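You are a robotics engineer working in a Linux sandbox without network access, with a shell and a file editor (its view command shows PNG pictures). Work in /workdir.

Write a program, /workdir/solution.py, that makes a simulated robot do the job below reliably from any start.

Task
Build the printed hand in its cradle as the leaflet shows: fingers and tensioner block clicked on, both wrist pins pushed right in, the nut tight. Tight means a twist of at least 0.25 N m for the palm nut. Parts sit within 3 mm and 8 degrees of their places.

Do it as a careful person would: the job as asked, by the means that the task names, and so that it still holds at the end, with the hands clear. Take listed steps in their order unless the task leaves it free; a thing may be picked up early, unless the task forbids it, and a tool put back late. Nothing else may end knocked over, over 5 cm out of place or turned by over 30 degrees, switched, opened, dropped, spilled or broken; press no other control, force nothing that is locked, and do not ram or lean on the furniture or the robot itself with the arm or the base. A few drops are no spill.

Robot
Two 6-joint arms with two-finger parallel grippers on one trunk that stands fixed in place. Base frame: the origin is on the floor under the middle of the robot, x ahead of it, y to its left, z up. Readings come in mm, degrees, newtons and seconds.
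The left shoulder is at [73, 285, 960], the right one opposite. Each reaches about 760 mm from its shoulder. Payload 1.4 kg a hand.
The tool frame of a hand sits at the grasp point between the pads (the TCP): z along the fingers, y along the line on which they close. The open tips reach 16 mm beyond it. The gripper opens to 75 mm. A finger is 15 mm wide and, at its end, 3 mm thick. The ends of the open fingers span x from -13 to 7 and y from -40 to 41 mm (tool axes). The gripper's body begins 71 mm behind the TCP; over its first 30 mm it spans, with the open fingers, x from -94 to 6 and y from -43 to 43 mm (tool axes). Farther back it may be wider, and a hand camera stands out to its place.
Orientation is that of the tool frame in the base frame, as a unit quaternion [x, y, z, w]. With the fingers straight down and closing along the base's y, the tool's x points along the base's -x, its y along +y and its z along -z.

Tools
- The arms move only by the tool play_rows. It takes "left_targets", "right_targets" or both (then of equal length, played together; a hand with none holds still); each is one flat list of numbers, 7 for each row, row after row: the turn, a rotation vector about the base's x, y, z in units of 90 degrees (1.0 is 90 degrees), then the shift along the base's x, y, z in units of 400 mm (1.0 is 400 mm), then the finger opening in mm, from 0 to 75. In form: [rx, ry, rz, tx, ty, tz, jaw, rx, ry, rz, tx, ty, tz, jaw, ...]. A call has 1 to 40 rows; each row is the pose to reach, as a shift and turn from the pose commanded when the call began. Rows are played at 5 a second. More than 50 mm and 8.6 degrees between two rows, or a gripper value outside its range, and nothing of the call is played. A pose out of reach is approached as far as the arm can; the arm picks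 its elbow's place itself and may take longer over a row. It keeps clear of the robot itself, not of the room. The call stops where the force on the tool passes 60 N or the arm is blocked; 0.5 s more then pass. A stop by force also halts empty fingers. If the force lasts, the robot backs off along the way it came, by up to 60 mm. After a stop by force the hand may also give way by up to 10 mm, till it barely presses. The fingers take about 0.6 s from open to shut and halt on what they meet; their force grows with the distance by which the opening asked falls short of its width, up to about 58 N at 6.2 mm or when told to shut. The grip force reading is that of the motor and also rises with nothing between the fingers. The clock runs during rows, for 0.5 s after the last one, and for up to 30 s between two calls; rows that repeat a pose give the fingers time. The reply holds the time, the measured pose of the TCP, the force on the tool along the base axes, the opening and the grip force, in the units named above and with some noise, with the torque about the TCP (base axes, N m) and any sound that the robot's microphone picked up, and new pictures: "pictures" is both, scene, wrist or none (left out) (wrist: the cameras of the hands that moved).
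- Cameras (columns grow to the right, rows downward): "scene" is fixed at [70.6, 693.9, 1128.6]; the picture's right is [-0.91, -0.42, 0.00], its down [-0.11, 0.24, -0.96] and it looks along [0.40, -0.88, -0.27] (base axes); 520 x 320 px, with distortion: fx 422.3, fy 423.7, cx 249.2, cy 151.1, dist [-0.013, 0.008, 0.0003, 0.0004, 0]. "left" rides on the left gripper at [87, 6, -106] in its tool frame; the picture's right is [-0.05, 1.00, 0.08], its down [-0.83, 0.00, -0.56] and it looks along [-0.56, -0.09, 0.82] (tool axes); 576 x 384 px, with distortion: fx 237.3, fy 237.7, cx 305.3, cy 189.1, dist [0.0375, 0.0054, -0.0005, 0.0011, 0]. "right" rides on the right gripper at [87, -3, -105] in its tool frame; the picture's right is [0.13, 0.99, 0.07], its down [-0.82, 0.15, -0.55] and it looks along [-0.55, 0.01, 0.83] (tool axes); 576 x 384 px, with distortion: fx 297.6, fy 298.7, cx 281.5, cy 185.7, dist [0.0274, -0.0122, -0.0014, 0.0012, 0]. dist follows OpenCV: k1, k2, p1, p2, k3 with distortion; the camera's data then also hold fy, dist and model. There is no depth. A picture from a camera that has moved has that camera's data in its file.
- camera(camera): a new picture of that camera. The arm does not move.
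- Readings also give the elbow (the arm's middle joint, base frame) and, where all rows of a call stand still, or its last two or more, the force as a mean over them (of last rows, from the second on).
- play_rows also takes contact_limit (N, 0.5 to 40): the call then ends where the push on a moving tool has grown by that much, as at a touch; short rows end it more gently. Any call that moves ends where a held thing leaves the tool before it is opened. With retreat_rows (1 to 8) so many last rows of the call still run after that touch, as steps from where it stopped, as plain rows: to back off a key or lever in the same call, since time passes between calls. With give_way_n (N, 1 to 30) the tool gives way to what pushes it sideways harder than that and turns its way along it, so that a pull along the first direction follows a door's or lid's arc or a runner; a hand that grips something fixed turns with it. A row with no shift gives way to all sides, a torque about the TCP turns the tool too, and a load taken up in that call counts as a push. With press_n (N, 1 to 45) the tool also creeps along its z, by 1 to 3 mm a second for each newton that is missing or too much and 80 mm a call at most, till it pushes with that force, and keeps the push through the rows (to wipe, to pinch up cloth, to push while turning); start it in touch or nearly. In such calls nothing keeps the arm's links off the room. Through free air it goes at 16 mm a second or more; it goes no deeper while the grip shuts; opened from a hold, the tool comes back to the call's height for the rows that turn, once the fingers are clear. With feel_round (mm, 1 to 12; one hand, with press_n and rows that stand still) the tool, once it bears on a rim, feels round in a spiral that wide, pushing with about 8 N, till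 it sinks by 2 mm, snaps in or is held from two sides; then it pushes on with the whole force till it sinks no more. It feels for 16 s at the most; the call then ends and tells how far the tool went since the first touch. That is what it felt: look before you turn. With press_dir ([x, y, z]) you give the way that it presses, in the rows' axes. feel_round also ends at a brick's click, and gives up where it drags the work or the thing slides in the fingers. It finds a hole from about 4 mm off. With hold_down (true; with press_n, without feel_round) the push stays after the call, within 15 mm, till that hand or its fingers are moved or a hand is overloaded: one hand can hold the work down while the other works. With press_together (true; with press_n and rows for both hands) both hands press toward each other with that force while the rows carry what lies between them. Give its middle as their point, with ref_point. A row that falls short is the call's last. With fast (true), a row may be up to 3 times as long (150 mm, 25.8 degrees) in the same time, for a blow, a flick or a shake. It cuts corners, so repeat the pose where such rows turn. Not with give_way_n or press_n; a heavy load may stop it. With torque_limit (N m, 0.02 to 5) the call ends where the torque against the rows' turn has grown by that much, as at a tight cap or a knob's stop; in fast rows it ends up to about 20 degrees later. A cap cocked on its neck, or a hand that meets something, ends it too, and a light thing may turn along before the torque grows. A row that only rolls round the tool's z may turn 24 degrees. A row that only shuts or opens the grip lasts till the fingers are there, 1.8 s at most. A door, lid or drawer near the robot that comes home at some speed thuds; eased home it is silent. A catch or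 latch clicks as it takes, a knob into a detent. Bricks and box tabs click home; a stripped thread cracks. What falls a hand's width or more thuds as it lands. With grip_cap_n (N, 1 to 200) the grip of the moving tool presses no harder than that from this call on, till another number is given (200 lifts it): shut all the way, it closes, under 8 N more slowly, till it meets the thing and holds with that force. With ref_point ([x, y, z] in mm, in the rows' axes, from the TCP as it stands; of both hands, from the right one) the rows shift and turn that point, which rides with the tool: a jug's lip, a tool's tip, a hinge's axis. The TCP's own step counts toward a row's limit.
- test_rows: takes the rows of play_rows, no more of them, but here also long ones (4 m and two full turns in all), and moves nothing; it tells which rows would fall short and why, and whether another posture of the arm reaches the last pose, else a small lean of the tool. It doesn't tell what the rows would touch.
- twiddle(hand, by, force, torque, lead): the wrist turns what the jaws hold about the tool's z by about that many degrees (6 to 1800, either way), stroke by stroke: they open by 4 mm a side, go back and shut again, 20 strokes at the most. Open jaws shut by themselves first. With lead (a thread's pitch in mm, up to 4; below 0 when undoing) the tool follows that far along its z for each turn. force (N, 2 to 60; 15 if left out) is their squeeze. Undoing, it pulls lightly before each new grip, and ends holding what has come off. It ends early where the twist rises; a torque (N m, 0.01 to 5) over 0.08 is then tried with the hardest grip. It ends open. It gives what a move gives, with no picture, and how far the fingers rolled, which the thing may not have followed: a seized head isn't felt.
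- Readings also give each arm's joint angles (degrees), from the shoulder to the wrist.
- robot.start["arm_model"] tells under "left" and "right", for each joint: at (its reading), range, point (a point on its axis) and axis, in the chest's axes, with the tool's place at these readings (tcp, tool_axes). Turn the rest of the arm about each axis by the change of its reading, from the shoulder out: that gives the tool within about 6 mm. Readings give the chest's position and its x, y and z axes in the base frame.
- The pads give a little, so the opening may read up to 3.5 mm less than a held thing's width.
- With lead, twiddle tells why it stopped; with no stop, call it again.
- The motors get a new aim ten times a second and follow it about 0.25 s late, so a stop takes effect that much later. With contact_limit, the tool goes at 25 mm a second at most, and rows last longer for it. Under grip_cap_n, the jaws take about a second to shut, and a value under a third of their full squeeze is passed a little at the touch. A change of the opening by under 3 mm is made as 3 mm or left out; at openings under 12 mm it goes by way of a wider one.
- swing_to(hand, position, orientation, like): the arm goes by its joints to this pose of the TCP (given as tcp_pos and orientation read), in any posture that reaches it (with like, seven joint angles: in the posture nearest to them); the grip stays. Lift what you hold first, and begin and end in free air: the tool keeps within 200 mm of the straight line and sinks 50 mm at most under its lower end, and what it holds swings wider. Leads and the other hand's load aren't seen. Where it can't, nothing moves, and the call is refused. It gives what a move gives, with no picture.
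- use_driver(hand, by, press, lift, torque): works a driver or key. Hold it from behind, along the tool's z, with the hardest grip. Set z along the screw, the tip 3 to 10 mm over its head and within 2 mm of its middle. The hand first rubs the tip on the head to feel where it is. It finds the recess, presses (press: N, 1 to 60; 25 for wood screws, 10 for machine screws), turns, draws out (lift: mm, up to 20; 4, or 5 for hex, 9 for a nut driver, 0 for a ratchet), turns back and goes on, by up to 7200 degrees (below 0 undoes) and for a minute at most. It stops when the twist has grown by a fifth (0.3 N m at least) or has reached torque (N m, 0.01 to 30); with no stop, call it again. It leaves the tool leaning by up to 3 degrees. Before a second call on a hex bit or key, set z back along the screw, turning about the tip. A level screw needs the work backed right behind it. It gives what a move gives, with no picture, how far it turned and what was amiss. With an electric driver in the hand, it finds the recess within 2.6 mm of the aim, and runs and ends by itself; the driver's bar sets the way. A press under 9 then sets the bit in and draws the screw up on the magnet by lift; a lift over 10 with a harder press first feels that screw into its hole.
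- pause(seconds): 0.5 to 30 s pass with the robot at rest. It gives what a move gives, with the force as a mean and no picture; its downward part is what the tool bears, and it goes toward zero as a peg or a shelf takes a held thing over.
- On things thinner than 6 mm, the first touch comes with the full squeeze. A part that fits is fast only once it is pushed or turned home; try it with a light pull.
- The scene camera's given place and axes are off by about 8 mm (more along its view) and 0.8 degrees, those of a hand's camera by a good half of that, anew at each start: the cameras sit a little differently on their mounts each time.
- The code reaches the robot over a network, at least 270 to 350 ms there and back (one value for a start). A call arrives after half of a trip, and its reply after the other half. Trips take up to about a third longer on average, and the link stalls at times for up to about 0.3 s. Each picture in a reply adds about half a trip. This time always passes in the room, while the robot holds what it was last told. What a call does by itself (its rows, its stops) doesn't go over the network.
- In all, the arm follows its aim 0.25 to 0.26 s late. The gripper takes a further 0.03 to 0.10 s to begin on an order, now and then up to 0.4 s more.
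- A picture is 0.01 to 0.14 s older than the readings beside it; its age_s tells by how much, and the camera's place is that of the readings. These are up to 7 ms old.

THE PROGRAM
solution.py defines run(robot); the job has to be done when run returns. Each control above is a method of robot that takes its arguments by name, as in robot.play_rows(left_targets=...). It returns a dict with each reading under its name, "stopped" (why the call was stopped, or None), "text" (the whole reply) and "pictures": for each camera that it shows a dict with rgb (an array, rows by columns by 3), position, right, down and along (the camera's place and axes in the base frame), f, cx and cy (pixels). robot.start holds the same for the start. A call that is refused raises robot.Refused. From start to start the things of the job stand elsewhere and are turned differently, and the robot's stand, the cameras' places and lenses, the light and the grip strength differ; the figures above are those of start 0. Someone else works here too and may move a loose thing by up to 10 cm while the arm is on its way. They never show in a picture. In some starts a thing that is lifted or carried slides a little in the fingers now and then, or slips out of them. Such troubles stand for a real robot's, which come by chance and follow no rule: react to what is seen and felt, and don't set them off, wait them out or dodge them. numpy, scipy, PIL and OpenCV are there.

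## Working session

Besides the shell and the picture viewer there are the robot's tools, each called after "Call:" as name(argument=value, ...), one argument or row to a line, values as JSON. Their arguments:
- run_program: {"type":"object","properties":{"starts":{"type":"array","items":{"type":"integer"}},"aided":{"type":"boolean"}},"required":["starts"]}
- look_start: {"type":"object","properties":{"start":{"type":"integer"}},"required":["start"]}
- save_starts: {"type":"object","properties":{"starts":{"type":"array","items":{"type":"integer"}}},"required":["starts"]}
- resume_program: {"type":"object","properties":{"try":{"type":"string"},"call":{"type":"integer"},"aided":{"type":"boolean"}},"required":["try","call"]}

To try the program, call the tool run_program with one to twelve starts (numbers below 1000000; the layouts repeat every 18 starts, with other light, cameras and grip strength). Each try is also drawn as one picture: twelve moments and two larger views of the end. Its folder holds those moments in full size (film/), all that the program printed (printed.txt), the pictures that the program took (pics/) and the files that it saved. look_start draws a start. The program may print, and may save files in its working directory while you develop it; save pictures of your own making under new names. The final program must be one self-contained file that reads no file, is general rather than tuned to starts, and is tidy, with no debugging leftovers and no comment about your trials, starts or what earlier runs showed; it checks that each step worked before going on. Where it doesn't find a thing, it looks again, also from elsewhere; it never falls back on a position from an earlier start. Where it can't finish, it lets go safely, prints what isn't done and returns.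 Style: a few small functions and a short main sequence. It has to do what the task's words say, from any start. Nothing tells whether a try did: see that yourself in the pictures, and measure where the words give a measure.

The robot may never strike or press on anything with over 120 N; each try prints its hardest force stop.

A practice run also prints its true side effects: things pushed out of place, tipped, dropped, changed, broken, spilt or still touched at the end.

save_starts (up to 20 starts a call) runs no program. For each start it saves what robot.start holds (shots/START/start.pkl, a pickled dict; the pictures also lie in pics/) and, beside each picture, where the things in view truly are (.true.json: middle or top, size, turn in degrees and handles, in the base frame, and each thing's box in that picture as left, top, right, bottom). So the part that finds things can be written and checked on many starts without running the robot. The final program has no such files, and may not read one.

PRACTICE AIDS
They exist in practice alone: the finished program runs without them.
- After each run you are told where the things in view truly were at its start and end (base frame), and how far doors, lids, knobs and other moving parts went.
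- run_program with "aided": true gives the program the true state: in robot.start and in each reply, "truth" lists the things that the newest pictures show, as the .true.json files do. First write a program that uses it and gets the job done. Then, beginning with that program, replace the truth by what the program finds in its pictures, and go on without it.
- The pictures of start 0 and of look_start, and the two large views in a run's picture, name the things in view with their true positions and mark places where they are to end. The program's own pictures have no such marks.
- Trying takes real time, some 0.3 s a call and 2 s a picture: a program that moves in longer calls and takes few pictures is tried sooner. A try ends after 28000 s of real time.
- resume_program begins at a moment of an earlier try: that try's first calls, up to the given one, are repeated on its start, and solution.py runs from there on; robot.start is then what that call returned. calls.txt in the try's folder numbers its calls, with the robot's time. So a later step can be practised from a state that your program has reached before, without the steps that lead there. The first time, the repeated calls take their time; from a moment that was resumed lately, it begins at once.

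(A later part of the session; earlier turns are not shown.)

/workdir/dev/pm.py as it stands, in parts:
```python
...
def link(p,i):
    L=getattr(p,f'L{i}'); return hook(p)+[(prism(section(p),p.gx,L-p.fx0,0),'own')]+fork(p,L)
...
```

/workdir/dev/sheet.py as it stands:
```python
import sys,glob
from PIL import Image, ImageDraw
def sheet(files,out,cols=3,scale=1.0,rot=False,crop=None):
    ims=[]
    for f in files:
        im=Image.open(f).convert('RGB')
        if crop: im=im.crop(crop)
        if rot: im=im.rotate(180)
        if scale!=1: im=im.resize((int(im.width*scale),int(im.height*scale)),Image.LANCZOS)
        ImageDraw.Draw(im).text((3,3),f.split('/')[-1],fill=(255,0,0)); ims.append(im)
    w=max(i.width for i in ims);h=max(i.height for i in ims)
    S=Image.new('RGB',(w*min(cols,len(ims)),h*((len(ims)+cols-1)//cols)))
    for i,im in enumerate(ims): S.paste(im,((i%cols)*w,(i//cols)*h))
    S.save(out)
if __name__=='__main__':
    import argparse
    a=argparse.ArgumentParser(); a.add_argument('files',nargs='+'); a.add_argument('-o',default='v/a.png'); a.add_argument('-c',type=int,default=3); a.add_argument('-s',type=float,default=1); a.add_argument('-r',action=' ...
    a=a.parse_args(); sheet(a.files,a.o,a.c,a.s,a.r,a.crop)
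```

```bash
cd /workdir; sed -n 2,45p runs/012_start18/log.txt | cut -c1-150; tail -12 runs/012_start22/log.txt | cut -c1-150; grep -E "LOWER|TROUB" runs/012_start25/log.txt | head -14
```

```text
#38 t=61 PLAN palm at [279 -87 744 14 0] right cost 8 w 14 lean -6  
  #40 confirm True e=0.60 c=0.84 lat 0.1 ray -0.8 rot 0.4 | true [-0.3 0.3 -1.9] -76 0
  #45 confirm True e=0.65 c=0.71 lat 0.4 ray -0.3 rot 0.6 | true [-0.2 0.7 -2.1] -76 0
  #52 hold w=13.4 e=0.68 c=0.72 lat 0.4 ray 0.7 rot 0.7 [-0.2 0.4 0.4 -0.7 -0.1 -0.6] | true [-0.3 0.6 -2.1] -76 0
  #54 hold w=13.4 e=0.66 c=0.85 lat 0.1 ray 0.4 rot 0.2 [-0.2 0.3 0.4 -0.8 -0.0 -0.5] | true [0.6 0.4 -2.6] -84 1
  #60 hold w=13.4 e=0.66 c=0.86 lat 0.0 ray 0.2 rot 0.2 [-0.3 0.2 0.4 -0.8 -0.0 -0.5] | true [0.6 0.7 -2.4] -83 0
  #73 hold w=13.4 e=0.65 c=0.85 lat 0.1 ray 0.1 rot 0.3 [-0.3 0.2 0.4 -0.8 -0.0 -0.4] | true [-0.0 0.3 -2.3] -84 0
  #73 LOWER palm [0.2 -0.1 -0.2 -0.1 0.3 2.0] base 
  #78 RESULT palm e=0.59 c=0.82 lat 1.8 ray -3.3 rot 0.8 [0.0 -0.4 -0.3 0.9 0.3 0.2] | true [-0.9 0.3 -0.6] -84 0
#78 t=63 PLAN green link at [617 -127 745 95 0] right cost 7 w 52 lean 30  relay [379 -56 745 120 0]
  #80 confirm True e=0.61 c=0.74 lat 0.3 ray -0.5 rot 2.6 | true [0.4 2.6 -2.3] 17 0
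  #83 confirm True e=0.57 c=0.74 lat 0.4 ray 0.5 rot 1.5 | true [-0.0 3.0 -2.2] 17 0
  #91 hold w=51.2 e=0.62 c=0.58 lat 0.2 ray -1.1 rot 3.8 [-0.5 3.4 -0.0 -1.1 -0.0 -1.3] | true [0.6 1.8 -1.9] 16 1
  #93 hold w=51.2 e=0.64 c=0.61 lat 0.2 ray -1.9 rot 1.7 [-0.4 2.7 0.3 -0.9 -0.1 -1.5] | true [1.0 2.1 -1.6] 42 4
#99 t=64 PLAN green link at [379 -56 745 120 0] right cost 4 w 16 lean 12  
  #101 confirm True e=0.63 c=0.76 lat 1.7 ray 0.2 rot 0.9 | true [0.1 2.5 -2.5] 42 0
  #104 confirm True e=0.68 c=0.67 lat 0.1 ray -0.7 rot 1.0 | true [0.2 2.4 -2.5] 42 0
  #110 hold w=15.8 e=0.67 c=0.70 lat 1.7 ray -0.8 rot 1.7 [-0.3 1.3 -0.5 -0.0 0.1 0.5] | true [0.9 2.1 -1.4] 42 0
  #113 hold w=15.7 e=0.55 c=0.40 lat 0.2 ray 0.4 rot 1.1 [-0.3 0.8 -0.4 0.0 0.1 0.5] | true [0.6 0.2 -1.0] -84 2
  #116 hold w=15.7 e=0.50 c=0.47 lat 0.3 ray 0.7 rot 1.6 [-0.4 0.8 -0.8 -0.0 0.2 0.5] | true [0.5 -0.0 -0.5] -85 1
  #128 hold w=15.7 e=0.58 c=0.38 lat 0.4 ray 1.0 rot 2.3 [-0.8 0.8 -1.0 -0.1 0.1 0.5] | true [0.5 -0.7 -1.3] -85 1
  #128 LOWER green link [0.2 0.1 0.5 0.1 -0.5 1.3] base [0.0 0.0 -0.5 0.2 0.4 0.4]
  #138 CLICK green link False
  #141 hold w=15.7 e=0.50 c=0.48 lat 0.1 ray 0.3 rot 0.9 [-0.7 0.9 -1.2 -0.1 0.2 0.5] | true [0.8 -0.1 -0.6] -85 1
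  #153 hold w=15.7 e=0.51 c=0.44 lat 0.2 ray -0.1 rot 1.0 [-0.8 0.9 -1.3 -0.2 0.2 0.5] | true [0.7 -0.3 -0.9] -85 1
  #153 LOWER green link [-0.4 0.0 0.2 -0.0 -0.6 5.6] base [0.1 -0.3 -0.7 0.3 0.2 0.3]
  #163 CLICK green link False
  #170 hold w=15.7 e=0.50 c=0.47 lat 0.1 ray 0.2 rot 1.2 [-0.9 1.0 -1.4 -0.2 0.1 0.5] | true [0.6 -0.5 -0.9] -86 0
  #177 hold w=15.7 e=0.55 c=0.36 lat 0.3 ray 0.4 rot 2.2 [-1.0 1.2 -1.5 -0.3 0.1 0.5] | true [0.3 -0.9 -1.0] -86 1
  #177 LOWER green link [-0.1 -0.6 -0.0 0.2 -0.9 1.1] base [0.1 0.2 -1.0 0.6 0.6 0.5]
  #187 CLICK green link False
  #191 hold w=15.7 e=0.48 c=0.50 lat 0.1 ray -0.3 rot 0.7 [-1.0 1.2 -1.5 -0.3 0.1 0.5] | true [0.5 -0.2 -0.9] -86 1
  #197 hold w=15.7 e=0.49 c=0.55 lat 0.1 ray -0.8 rot 0.8 [-0.9 1.3 -1.5 -0.3 0.2 0.4] | true [0.3 -0.9 -0.6] -86 0
  #197 LOWER green link [0.5 0.1 0.2 -0.9 2.4 13.3] base [0.1 -0.3 -0.8 0.3 0.1 0.2]
  #200 hold w=15.7 e=0.49 c=0.54 lat 0.1 ray 0.3 rot 0.6 [-0.9 1.3 -1.5 -0.3 0.2 0.4] | true [0.5 -0.7 -0.7] -86 0
  #213 hold w=15.7 e=0.52 c=0.36 lat 0.3 ray 0.3 rot 1.8 [-0.9 1.4 -1.5 -0.4 0.2 0.4] | true [0.5 -0.8 -0.2] -86 0
  #213 LOWER green link [0.2 -0.3 0.2 0.3 -0.5 0.8] base [0.0 -0.2 -1.0 0.4 0.4 0.3]
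  #223 CLICK green link False
TROUBLE green link it did not go in
  #226 hold w=15.7 e=0.58 c=0.39 lat 0.2 ray -0.7 rot 0.7 [-0.9 1.5 -1.5 -0.3 0.2 0.4] | true [1.4 -1.4 -0.8] -79 1
#232 t=68 PLAN yellow link at [322 -428 744 -138 0] right cost 4 w 16 lean 12  
  #235 confirm True e=0.69 c=0.94 lat 0.3 ray -2.3 rot 1.7 | true [0.6 1.3 -2.0] 136 0
  #239 confirm True e=0.75 c=0.91 lat 0.5 ray -1.9 rot 1.0 | true [0.8 0.9 -1.9] 136 0
  #243 hold w=15.7 e=0.64 c=0.92 lat 0.8 ray -1.1 rot 1.6 [0.1 1.3 -0.1 0.5 0.1 -0.4] | true [-0.2 0.4 -1.8] 136 0
    try: _run(LOG)
         ~~~~^^^^^
  File "solution.py", line 1314, in run
    builder.set_down(part, g, poses[(g.arm.strain(poses @ g.hold) - np.minimum(room, 40) + 99 * (poses[:, 0, 3] < 300)).argmin()])
    ~~~~~~~~~~~~~~~~^^^^^^^^^^^^^^^^^^^^^^^^^^^^^^^^^^^^^^^^^^^^^^^^^^^^^^^^^^^^^^^^^^^^^^^^^^^^^^^^^^^^^^^^^^^^^^^^^^^^^^^^^^^^^^
  File "solution.py", line 1215, in set_down
    hold = self.inspect_hold(arm, part)
  File "solution.py", line 1342, in g
    out = f(*a, **k); after(out, *a); return out
  File "solution.py", line 1181, in inspect_hold
    raise Trouble('it is not in the hand')
<run_path>.Trouble: it is not in the hand
  #65 LOWER palm [-0.2 0.2 0.2 0.1 0.4 2.2] base 
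  #105 LOWER green link [-0.2 0.0 -0.5 -0.5 -0.3 1.0] base [-0.0 -0.1 0.7 0.7 -0.1 0.4]
  #128 LOWER green link [0.0 0.3 -0.6 -0.4 -0.2 1.0] base [-0.0 -0.1 0.5 0.4 0.1 0.4]
  #154 LOWER green link [0.1 0.2 -0.7 -0.4 -0.2 0.9] base [-0.0 -0.1 0.6 0.8 -0.3 0.4]
  #175 LOWER green link [0.2 0.4 -0.8 -0.4 -0.1 1.0] base [-0.0 -0.0 0.5 0.5 -0.0 0.4]
  #197 LOWER green link [0.2 0.2 -0.8 -0.3 -0.0 0.8] base [-0.0 -0.1 0.6 0.4 0.2 0.4]
TROUBLE green link it did not go in
  #270 LOWER yellow link [0.0 -0.4 0.3 1.6 0.3 1.8] base [0.0 0.0 0.0 0.0 -0.0 0.0]
  #295 LOWER yellow link [0.1 -0.1 -0.1 1.8 -0.7 1.9] base [0.0 0.0 0.0 -0.0 0.0 0.0]
  #319 LOWER yellow link [0.2 1.5 0.0 -5.1 0.7 3.0] base [0.0 0.0 0.0 -0.0 0.0 -0.0]
  #345 LOWER yellow link [-0.0 0.2 -0.0 -0.2 -0.7 2.0] base [0.0 0.0 0.0 0.0 0.0 0.0]
  #371 LOWER yellow link [0.1 -0.1 0.1 0.9 0.2 2.0] base [0.0 0.0 0.0 -0.0 0.0 0.0]
TROUBLE yellow link it did not go in
  #418 LOWER orange link [0.1 0.0 0.1 1.1 0.1 1.8] base [0.0 0.0 0.0 -0.0 -0.0 0.0]
```

```bash
cd /workdir && cat > dev/brief.sh <<'E'
#!/bin/bash
# one line per part
grep -E "PLAN|TROUBLE|RESULT|heard|twiddle|stopped|out of reach|LOWER|Error|find" runs/$1/log.txt | awk '/PLAN/{p=$4" "$5; if(p==l) {printf " +"; next}; l=p; printf "\n%s %s:",$1,p; next} {sub(/LOWER [a-z ]+/,"L"); sub(/RESULT [a-z ]+=/,"R e="); sub(/ base.*/,""); sub(/play_rows /,""); sub(/c=.*rot [0-9.]+/,""); sub(/\| true.*/,""); gsub(/ +/," "); printf "%s;",$0}' | cut -c1-${2:-600}; echo
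E
chmod +x dev/brief.sh; dev/brief.sh 012_start18 | tail -n +4; dev/brief.sh 012_start22; dev/brief.sh 012_start25 | tail -n +6
```

```text
#232 yellow link: #262 L[0.1 -0.9 0.0 -0.6 -0.4 1.8]; #285 L[-0.2 -0.9 -0.1 -0.3 -0.6 1.8]; #312 L[-0.4 -0.6 -0.2 -0.5 -0.5 1.8]; #336 L[-0.2 -1.9 0.0 -1.6 -1.2 2.3]; #365 L[0.0 -0.6 0.2 -0.5 -0.6 1.8];TROUBLE yellow link it did not go in;
#385 orange link: + #439 L[-0.1 -0.8 0.5 0.0 0.2 1.1]; #460 L[-0.2 -0.4 0.0 -0.7 0.2 1.6]; #479 L[0.4 -0.1 -0.0 -1.4 -0.4 7.0]; #500 L[-0.1 -0.7 0.1 -0.1 0.1 1.4]; #528 L[-0.1 -1.8 0.1 -0.9 -0.1 1.6];TROUBLE orange link it did not go in;
#549 red link: #574 L[-0.0 -0.7 -0.0 0.1 -0.1 6.1]; #598 L[-0.2 -1.0 0.0 0.8 0.2 0.7]; #620 L[0.2 -0.7 -0.2 0.6 0.5 1.1]; #640 L[-0.0 -1.3 0.1 0.7 0.4 0.7]; #662 L[-0.1 -0.9 -0.1 0.7 0.5 0.8];TROUBLE red link it did not go in;
#680 purple link: + #738 L[0.5 -0.7 -1.1 -1.1 0.6 2.4]; #746 F=[-1.8, -0.8, 27.1] w=15.6 heard: snap; #752 R e=0.55 [-0.1 -0.2 0.4 0.6 0.2 0.1] ;
#752 purple tip: #754 find purple tip 1v 0.36 [635 -185 743 -103 0] ; + #761 find purple tip 1v 0.19 NOT FOUND ; #780 find purple tip 9v 0.35 [622 -178 743 -104 0] ; + + #811 find purple tip 1v 0.34 [599 -462 743 -57 0] ; + #840 L[0.5 -0.3 -0.2 -0.4 0.1 1.0]; #841 F=[1.1, -0.2, 11.6] w=15.8 heard: snap; #847 R e=0.68 [0.1 0.2 0.5 0.1 -0.1 -0.0] ;
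#847 tendon bar: #889 L[0.2 -0.4 0.7 -1.0 -0.3 1.3]; #894 R e=0.71 [-0.0 -0.1 0.1 0.4 0.2 0.1] ;
#894 cover at: #923 L[-0.3 -0.3 -0.4 0.7 -0.6 1.2]; #928 R e=0.88 [-0.1 -0.0 -0.1 0.3 0.3 0.2] ;
#928 nut at: + #981 L[0.1 -0.4 0.3 -0.4 -0.5 1.8]; #982 twiddle F=[1.3, 0.8, -0.3] w=24.4 fingers rolled: 103.0 | strokes: 5 | stopped: the arm has no room for the strokes; #987 R e=0.77 [0.1 0.0 0.1 -0.1 -0.6 0.1] ;
#987 cuff at: + #1050 L[-0.1 -0.2 0.3 -0.5 -1.0 0.9]; #1055 R e=0.62 [-0.3 0.1 0.5 0.8 -0.5 0.1] ;
#1055 first wrist: #1090 L[0.6 -0.5 -0.3 0.2 -0.4 0.1]; #1107 L[-0.1 -0.3 0.0 0.1 0.0 0.8]; #1123 L[-0.5 -0.4 -0.3 0.0 -0.6 0.6]; #1139 L[0.7 0.7 0.1 -0.2 -0.3 1.5]; #1156 L[-0.1 -0.7 -0.6 -0.4 0.6 -0.3];TROUBLE first wrist pin it did not go in;
#1171 second wrist: #1200 L[0.2 1.3 -0.6 0.2 0.8 2.1]; #1223 L[0.3 -0.4 -1.2 0.3 0.4 2.0]; #1238 L[-0.8 -0.0 -0.5 -0.1 -0.5 1.7]; #1259 L[-0.0 0.6 0.2 -1.1 -0.4 2.2]; #1276 L[-2.0 -0.4 0.1 -0.3 -0.8 0.2];TROUBLE second wrist pin it did not go in;
#1290 tensioner block: #1319 L[3.4 -0.8 -0.5 -0.9 -0.0 5.3]; #1324 F=[-1.2, -0.3, 25.2] w=26.3 heard: snap; #1330 R e=0.81 [-0.0 0.0 0.2 0.9 0.4 0.1] ;


#39 palm at: #67 L[-0.0 -0.1 0.0 -0.0 0.4 1.9]; #72 R e=0.57 [0.0 -0.5 -0.1 0.8 0.4 0.2] ;
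#72 green link:TROUBLE green link it is not in the hand;

#521 red link: #550 L[0.2 0.1 0.1 -0.4 0.2 1.5]; #579 L[0.2 0.1 -0.1 0.7 -0.6 1.4]; #601 L[0.1 0.2 0.0 -0.9 -0.0 1.4]; #621 L[0.0 0.2 0.2 -0.6 0.1 1.4]; #644 L[-0.1 -0.2 0.1 1.7 -0.2 1.4];TROUBLE red link it did not go in;
#664 purple link: #696 L[0.2 -0.3 0.1 0.1 0.1 0.8]; #722 L[0.7 1.9 -0.6 -8.1 4.1 5.0]; #744 L[0.3 -0.1 0.3 -0.3 0.5 1.0]; #764 L[0.2 -0.2 0.1 0.2 0.1 0.9]; #793 L[0.3 -0.1 0.1 -0.8 0.4 0.9];TROUBLE purple link it did not go in;
#810 tendon bar: #844 L[0.0 -0.2 -0.0 1.5 -0.0 -2.7]; #859 L[-0.1 -0.9 0.0 3.6 -0.8 -2.7]; #873 L[-0.1 -0.6 -0.0 1.9 -1.1 -2.6]; #887 L[-0.1 -0.3 0.1 1.9 -1.2 -2.5]; #900 L[-0.1 -0.5 0.3 2.6 -1.4 -2.5];TROUBLE tendon bar it did not go in;
#909 cover at: #942 L[0.4 0.6 0.4 -5.7 1.8 -5.0]; #953 L[0.3 1.2 0.2 -5.7 0.9 -8.2]; #971 L[0.3 1.0 0.1 -5.4 0.4 -3.2]; #989 L[-0.1 1.1 0.1 -4.8 -0.4 -7.3]; #1008 L[0.5 1.3 0.2 -6.8 1.7 -9.5];TROUBLE cover it did not go in;
#1016 nut at: + #1057 L[-0.5 0.8 0.3 -2.3 -1.1 -6.2]; #1070 L[-0.7 1.1 0.3 -4.9 -2.9 -9.2]; #1080 L[-0.1 0.0 0.1 0.5 -0.4 -3.2]; #1081 twiddle F=[0.7, -0.2, 0.4] w=0.0 fingers rolled: 100.0 | strokes: 2 | stopped: the grip shut on nothing; #1086 R e=0.06 [0.0 0.0 0.0 0.0 0.0 0.0] ;
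#1086 cuff at: + #1113 find cuff 1v 0.43 [417 479 746 148 1] ; +TROUBLE cuff it is not in the hand;
```

```bash
cd /workdir
ls runs/002_start0/pics runs/003_start0/pics | tr '\n' ' ' | cut -c1-900; python3 dev/sheet.py $(ls runs/002_start0/pics/*.png runs/003_start0/pics/*.png | head -48) -c 8 -s 0.25 -r
```

```text
runs/002_start0/pics: 000_left.json 000_left.png 000_right.json 000_right.png 000_scene.json 000_scene.png  runs/003_start0/pics: 000_left.json 000_left.png 000_right.json 000_right.png 000_scene.json 000_scene.png 005_right.json 005_right.png 007_right.json 007_right.png 009_right.json 009_right.png 012_right.json 012_right.png 014_right.json 014_right.png 017_right.json 017_right.png 019_right.json 019_right.png 021_right.json 021_right.png 024_right.json 024_right.png 026_right.json 026_right.png 028_right.json 028_right.png 031_right.json 031_right.png 
```

View /workdir/v/a.png

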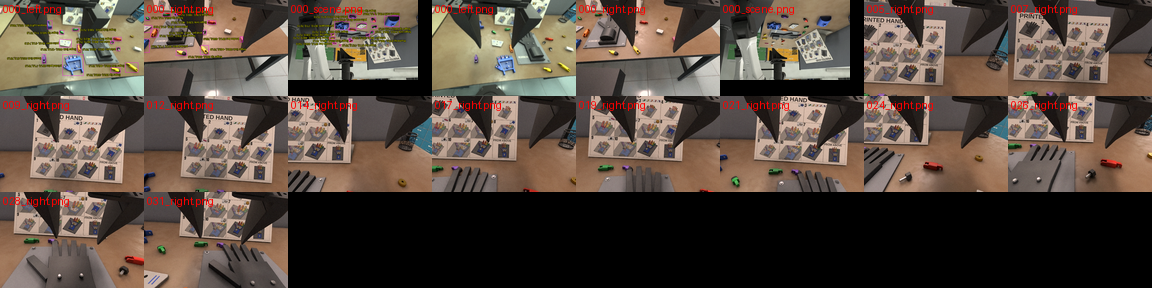

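```bash
cd /workdir && wc -l src/*.py dev/*.py
```

```text
   187 src/10_geometry.py
   113 src/20_shapes.py
   101 src/30_picture.py
   186 src/40_arm.py
   312 src/50_world.py
   188 src/60_plan.py
   227 src/70_task.py
    50 dev/base0.py
    12 dev/crops.py
     8 dev/ed.py
    22 dev/fitgrip.py
    17 dev/fitkin.py
    17 dev/fitkin2.py
    60 dev/fitmodel.py
    61 dev/fitparts.py
    18 dev/fk.py
    63 dev/harness.py
    29 dev/ortho.py
    24 dev/pics.py
    14 dev/plot.py
    86 dev/pm.py
    41 dev/replay.py
    61 dev/sfm.py
    18 dev/sheet.py
    24 dev/stock.py
    37 dev/t_detect.py
    18 dev/t_plan.py
    12 dev/x_body.py
    28 dev/x_dither.py
    16 dev/x_fric.py
    19 dev/x_survey.py
  2069 total
```

```bash
cd /workdir && cat src/70_task.py
```

```text
# ---------------------------------------------------------------- the job

SURVEY = [(bearing, 390, 935, -90, 0) for bearing in (70, 45, 20, -5, -30)] + [
    (-45, 360, 960, 0, 15), (-20, 280, 960, 0, 0), (10, 380, 960, 0, 20), (60, 300, 960, 0, 2)]


class Builder:
    def __init__(self, robot):
        self.robot, self.cradle = robot, Thing('cradle', 'grey', cradle_solids(), 2.5)
        self.parts = kit(self.cradle)
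        self.world = World([self.cradle, *self.parts])
        self.arms = [Arm(robot, side, self.world.estimate) for side in ('left', 'right')]
        for arm in self.arms:
            arm.find_camera(robot.start['pictures'][arm.side])

    def make_way(self, arm):
        self.arms[arm is self.arms[0]].park()

    def survey(self, arm):
        """Pictures of an arm's side of the table."""
        self.make_way(arm)
        views, sign = [], np.sign(arm.foot.base[1, 3])
        for bearing, distance, height, roll, lean in SURVEY:
            T = at(yaw=sign * bearing) @ pose((0, 180 - lean, 0), (distance, 0, height - 960)) @ at(yaw=-sign * roll)
            arm.travel(arm.real(inverse(T)))
            views.append(arm.photograph())
        return views

    def take_stock(self):
        world = self.world
        views = [view for arm in self.arms for view in self.survey(arm)]
        world.calibrate(views, [part for part in self.parts if part.colour in FINGERS or part.name == 'cuff'])
        if not world.find_fixture(self.cradle, views, at(440, -50, world.level), (150, 450, 36)):
            raise Trouble('the cradle was not found')
        leaflet = Thing('leaflet', 'white', [(prism([(0, 0), (155, 277), (155, 0)], -218, 218, 1) / world.scale, 'own')], 6)
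        world.find_fixture(leaflet, views, at(z=world.level - self.cradle.pose()[2, 3]) @ self.cradle.pose() @ at(230),
                           (64, 120, 12), False)
        world.things.append(leaflet)
        for part in self.parts:
            part.frame = None
        for part in sorted(self.parts, key=lambda part: (part.least_score, 'orange' in part.name, 'tip' not in part.name)):
            world.find(part, views, self.cradle.pose() @ at(85), (315, 660), part.rests[:1])

    def seat(self, part):
        """Where a part belongs, turned the way that is nearest to how it is now."""
        return min((part.base.pose() @ self.world.rescaled(place) for place in part.places),
                   key=lambda T: norm((T - part.pose())[:3, :3]))

    def look(self, arm, skip=None):
        """Takes a picture and learns from the things in it that lie where they were."""
        world, view = self.world, arm.photograph()
        for thing in [self.cradle, *self.parts]:
            if thing.frame and thing is not skip:
                sighting = world.track(view, thing, 3, 0.1 if thing.shape.radius > 60 else 0.4, FIRM)
                if sighting and sighting.edges > 0.3:
                    world.accept(sighting)
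        world.estimate.solve()
        return view

    def doubt_hand(self):
        """The parts that don't click have some play, so a touch may have moved them."""
        for part in self.parts:
            if part.mounted and not part.clicks:
                self.world.put(part, self.seat(part), part.base, IN_PLACE)

    def locate(self, part, spot):
        """Looks for a part: first from over the spot where it was, then all over the table."""
        world = self.world
        arms = sorted(self.arms, key=lambda arm: norm(arm.foot.base[:3, 3] - spot))
        for arm in arms:
            if world.find(part, self.survey(arm), self.cradle.pose() @ at(85), (315, 660), part.rests):
                return
        raise Trouble('it was not found')

    def confirm(self, arm, part):
        """Looks at a part from nearby. Tells whether it lies as was thought."""
        world, middle = self.world, self.world.middle(part)
        view = self.look(arm, part)
        sighting = world.track(view, part, 7, 0.2, FIRM)
        if sighting and sighting.edges > 0.38 and sighting.colours > 0.1:
            world.put(part, part.pose(), world.table, ON_TABLE)
            world.accept(sighting)
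            world.estimate.solve()
            return True
        if not world.find(part, [view], at(*middle), (130 + part.shape.radius,) * 2, part.rests):
            self.locate(part, middle)
        return False

    def inspect_hold(self, arm, part):
        """Sees how the part sits in the fingers, and returns the tool's pose in the part's frame."""
        world, view = self.world, self.look(arm, part)
        sighting = world.track(view, part, 6, 0.1, FIRM)
        if arm.opening < 2:
            raise Trouble('it is not in the hand')
        if sighting and sighting.edges > 0.3:
            if not near(sighting.pose, world.seen_from(view, part.pose()), 6, 6):
                world.put(part, part.pose(), Hand(arm), SLIPPED, PAD)
            world.accept(sighting)
            world.estimate.solve()
        return inv(part.frame.local())

    def pick(self, part, grasp):
        """Tells whether the part was still there to be taken."""
        arm = grasp.arm
        self.make_way(arm)
        arm.jaw = 75
        T = tool_pose(grasp, part.pose())
        arm.travel(at(z=10) @ T @ at(*moved(inv(T), self.world.middle(part))[:2] - (8, 0), -55 - 0.4 * part.shape.radius))
        if not self.confirm(arm, part):
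            return False
        arm.grip(grasp.width + 12)
        arm.settle(at(z=19) @ tool_pose(grasp, part.pose()), 4)
        if not self.confirm(arm, part):
            return False
        arm.settle(at(z=17) @ tool_pose(grasp, part.pose()), (2, 2, 5))
        arm.settle(tool_pose(grasp, part.pose()), 1.3)
        held = inv(arm.tool()) @ part.pose() @ grasp.hold
        held = pose(twist(held)[:3] * Y, moved(held, PAD) * (1, 0, 1)) @ at(*-PAD) @ inv(grasp.hold)
        arm.grip(0)
        self.world.put(part, Hand(arm).pose() @ held, Hand(arm), GRIPPED, PAD)
        arm.glide(at(z=50) @ arm.tool())
        self.inspect_hold(arm, part)
        return True

    def set_down(self, part, grasp, T):
        arm = grasp.arm
        arm.travel(at(z=50) @ T @ inv(part.frame.local()))
        hold = self.inspect_hold(arm, part)
        arm.settle(at(z=5) @ T @ hold, 2.5)
        arm.press(T @ hold)
        self.let_go(arm, grasp.width + 12)
        self.world.put(part, T, self.world.table, ON_TABLE)

    def let_go(self, arm, opening):
        arm.grip(opening)
        arm.glide(at(z=50) @ arm.tool())

    def lower(self, arm, part, hold, start):
        """Brings a held part towards its place till it bears lightly on something. Returns how far off it is."""
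        way, seat = part.base.pose()[:3, :3] @ unit(part.entry), self.seat(part)
        for depth in np.linspace(start, 0, int(start / 4) + 2)[1:]:
            arm.press(at(*way * depth) @ seat @ hold, rows=1)
            if (arm.tool() - seat @ hold)[:3, 3] @ way > depth + 4:
                break
        arm.press(at(*way * depth) @ seat @ hold, -4 * way, PAD)
        self.doubt_hand()
        self.inspect_hold(arm, part)
        return (part.pose() - self.seat(part))[:3, 3]

    def click(self, arm, part):
        """Presses a part harder and harder. Tells whether it was heard to snap in."""
        way = part.base.pose()[:3, :3] @ unit(part.entry)
        T, point = self.seat(part) @ inv(part.frame.local()), (part.frame.local()[:3, 3] + PAD) / 2
        snapped = any('snap' in arm.press(T, -force * way, point).get('heard', '')
                      for force in range(8, 41 if part.entry[2] else 25, 4))
        arm.press(T, rows=6)
        return snapped

    def insert(self, arm, part):
        start = norm(part.entry) * self.world.scale + 3
        way, hold = part.base.pose()[:3, :3] @ unit(part.entry), self.inspect_hold(arm, part)
        for _ in range(5):
            arm.settle(at(*way * (start + 2)) @ self.seat(part) @ hold, 2)
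            self.doubt_hand()
            hold = self.inspect_hold(arm, part)
            arm.settle(at(*way * start) @ self.seat(part) @ hold, 0.7 + 1.3 * abs(way))
            off = self.lower(arm, part, hold, start)
            hold = inv(part.frame.local())
            if part.clicks and off @ way < 7 and self.click(arm, part):
                return
            if not part.clicks and off @ way < 3.5 and norm(np.cross(off, way)) < 1.2:
                return
            arm.press(at(*way * (start - off @ way)) @ arm.tool())
        raise Trouble('it did not go in')

    def mount(self, part, grasp):
        arm, world = grasp.arm, self.world
        poses = [part.base.pose() @ world.rescaled(at(*part.entry * 1.3) @ place) @ inv(part.frame.local()) for place in part.places]
        arm.travel(at(z=45) @ min(poses, key=lambda T: arm.strain(T) + abs(arm.joints(T)[5]) / 100))
        self.insert(arm, part)
        if part.name == 'nut':
            for _ in range(12):
                reply = arm.note(self.robot.twiddle(hand=arm.side, by=1800, force=15, torque=0.35, lead=2))
                self.robot.camera(camera=arm.side)
                if 'stop' in reply['text'].replace('stops so far', ''):
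                    break
            arm.aim = arm.q + arm.bias
            arm.jaw = arm.opening
        else:
            arm.press(arm.tool())
        seat = self.seat(part)
        self.let_go(arm, max(arm.jaw, grasp.width + 6))
        world.put(part, seat, part.base, IN_PLACE)
        part.mounted = True
        arm.grip(75)
        self.doubt_hand()
        self.look(arm)

    def add(self, part):
        for _ in range(6):
            if not part.frame:
                self.locate(part, self.cradle.pose()[:3, 3])
            grasp, relay = plan(self.world, self.arms, part, self.cradle)
            if not grasp:
                raise Trouble('it cannot be reached')
            if self.pick(part, grasp):
                if relay is None:
                    return self.mount(part, grasp)
                self.set_down(part, grasp, relay)
        raise Trouble('it could not be taken')


def run(robot):
    builder = Builder(robot)
    builder.take_stock()
    for part in builder.parts:
        if part.base is not builder.cradle and not part.base.mounted:
            continue
        home = part.frame and part.pose()
        try:
            builder.add(part)
        except Trouble as trouble:
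            print('TROUBLE', part.name, trouble)
            if part.frame and isinstance(part.frame.parent, Hand):
                g = builder.dbg
                poses, room = free_poses(builder.world, part, builder.cradle, part.rests[0])
                builder.set_down(part, g, poses[(g.arm.strain(poses @ g.hold) - np.minimum(room, 40) + 99 * (poses[:, 0, 3] < 300)).argmin()])
```

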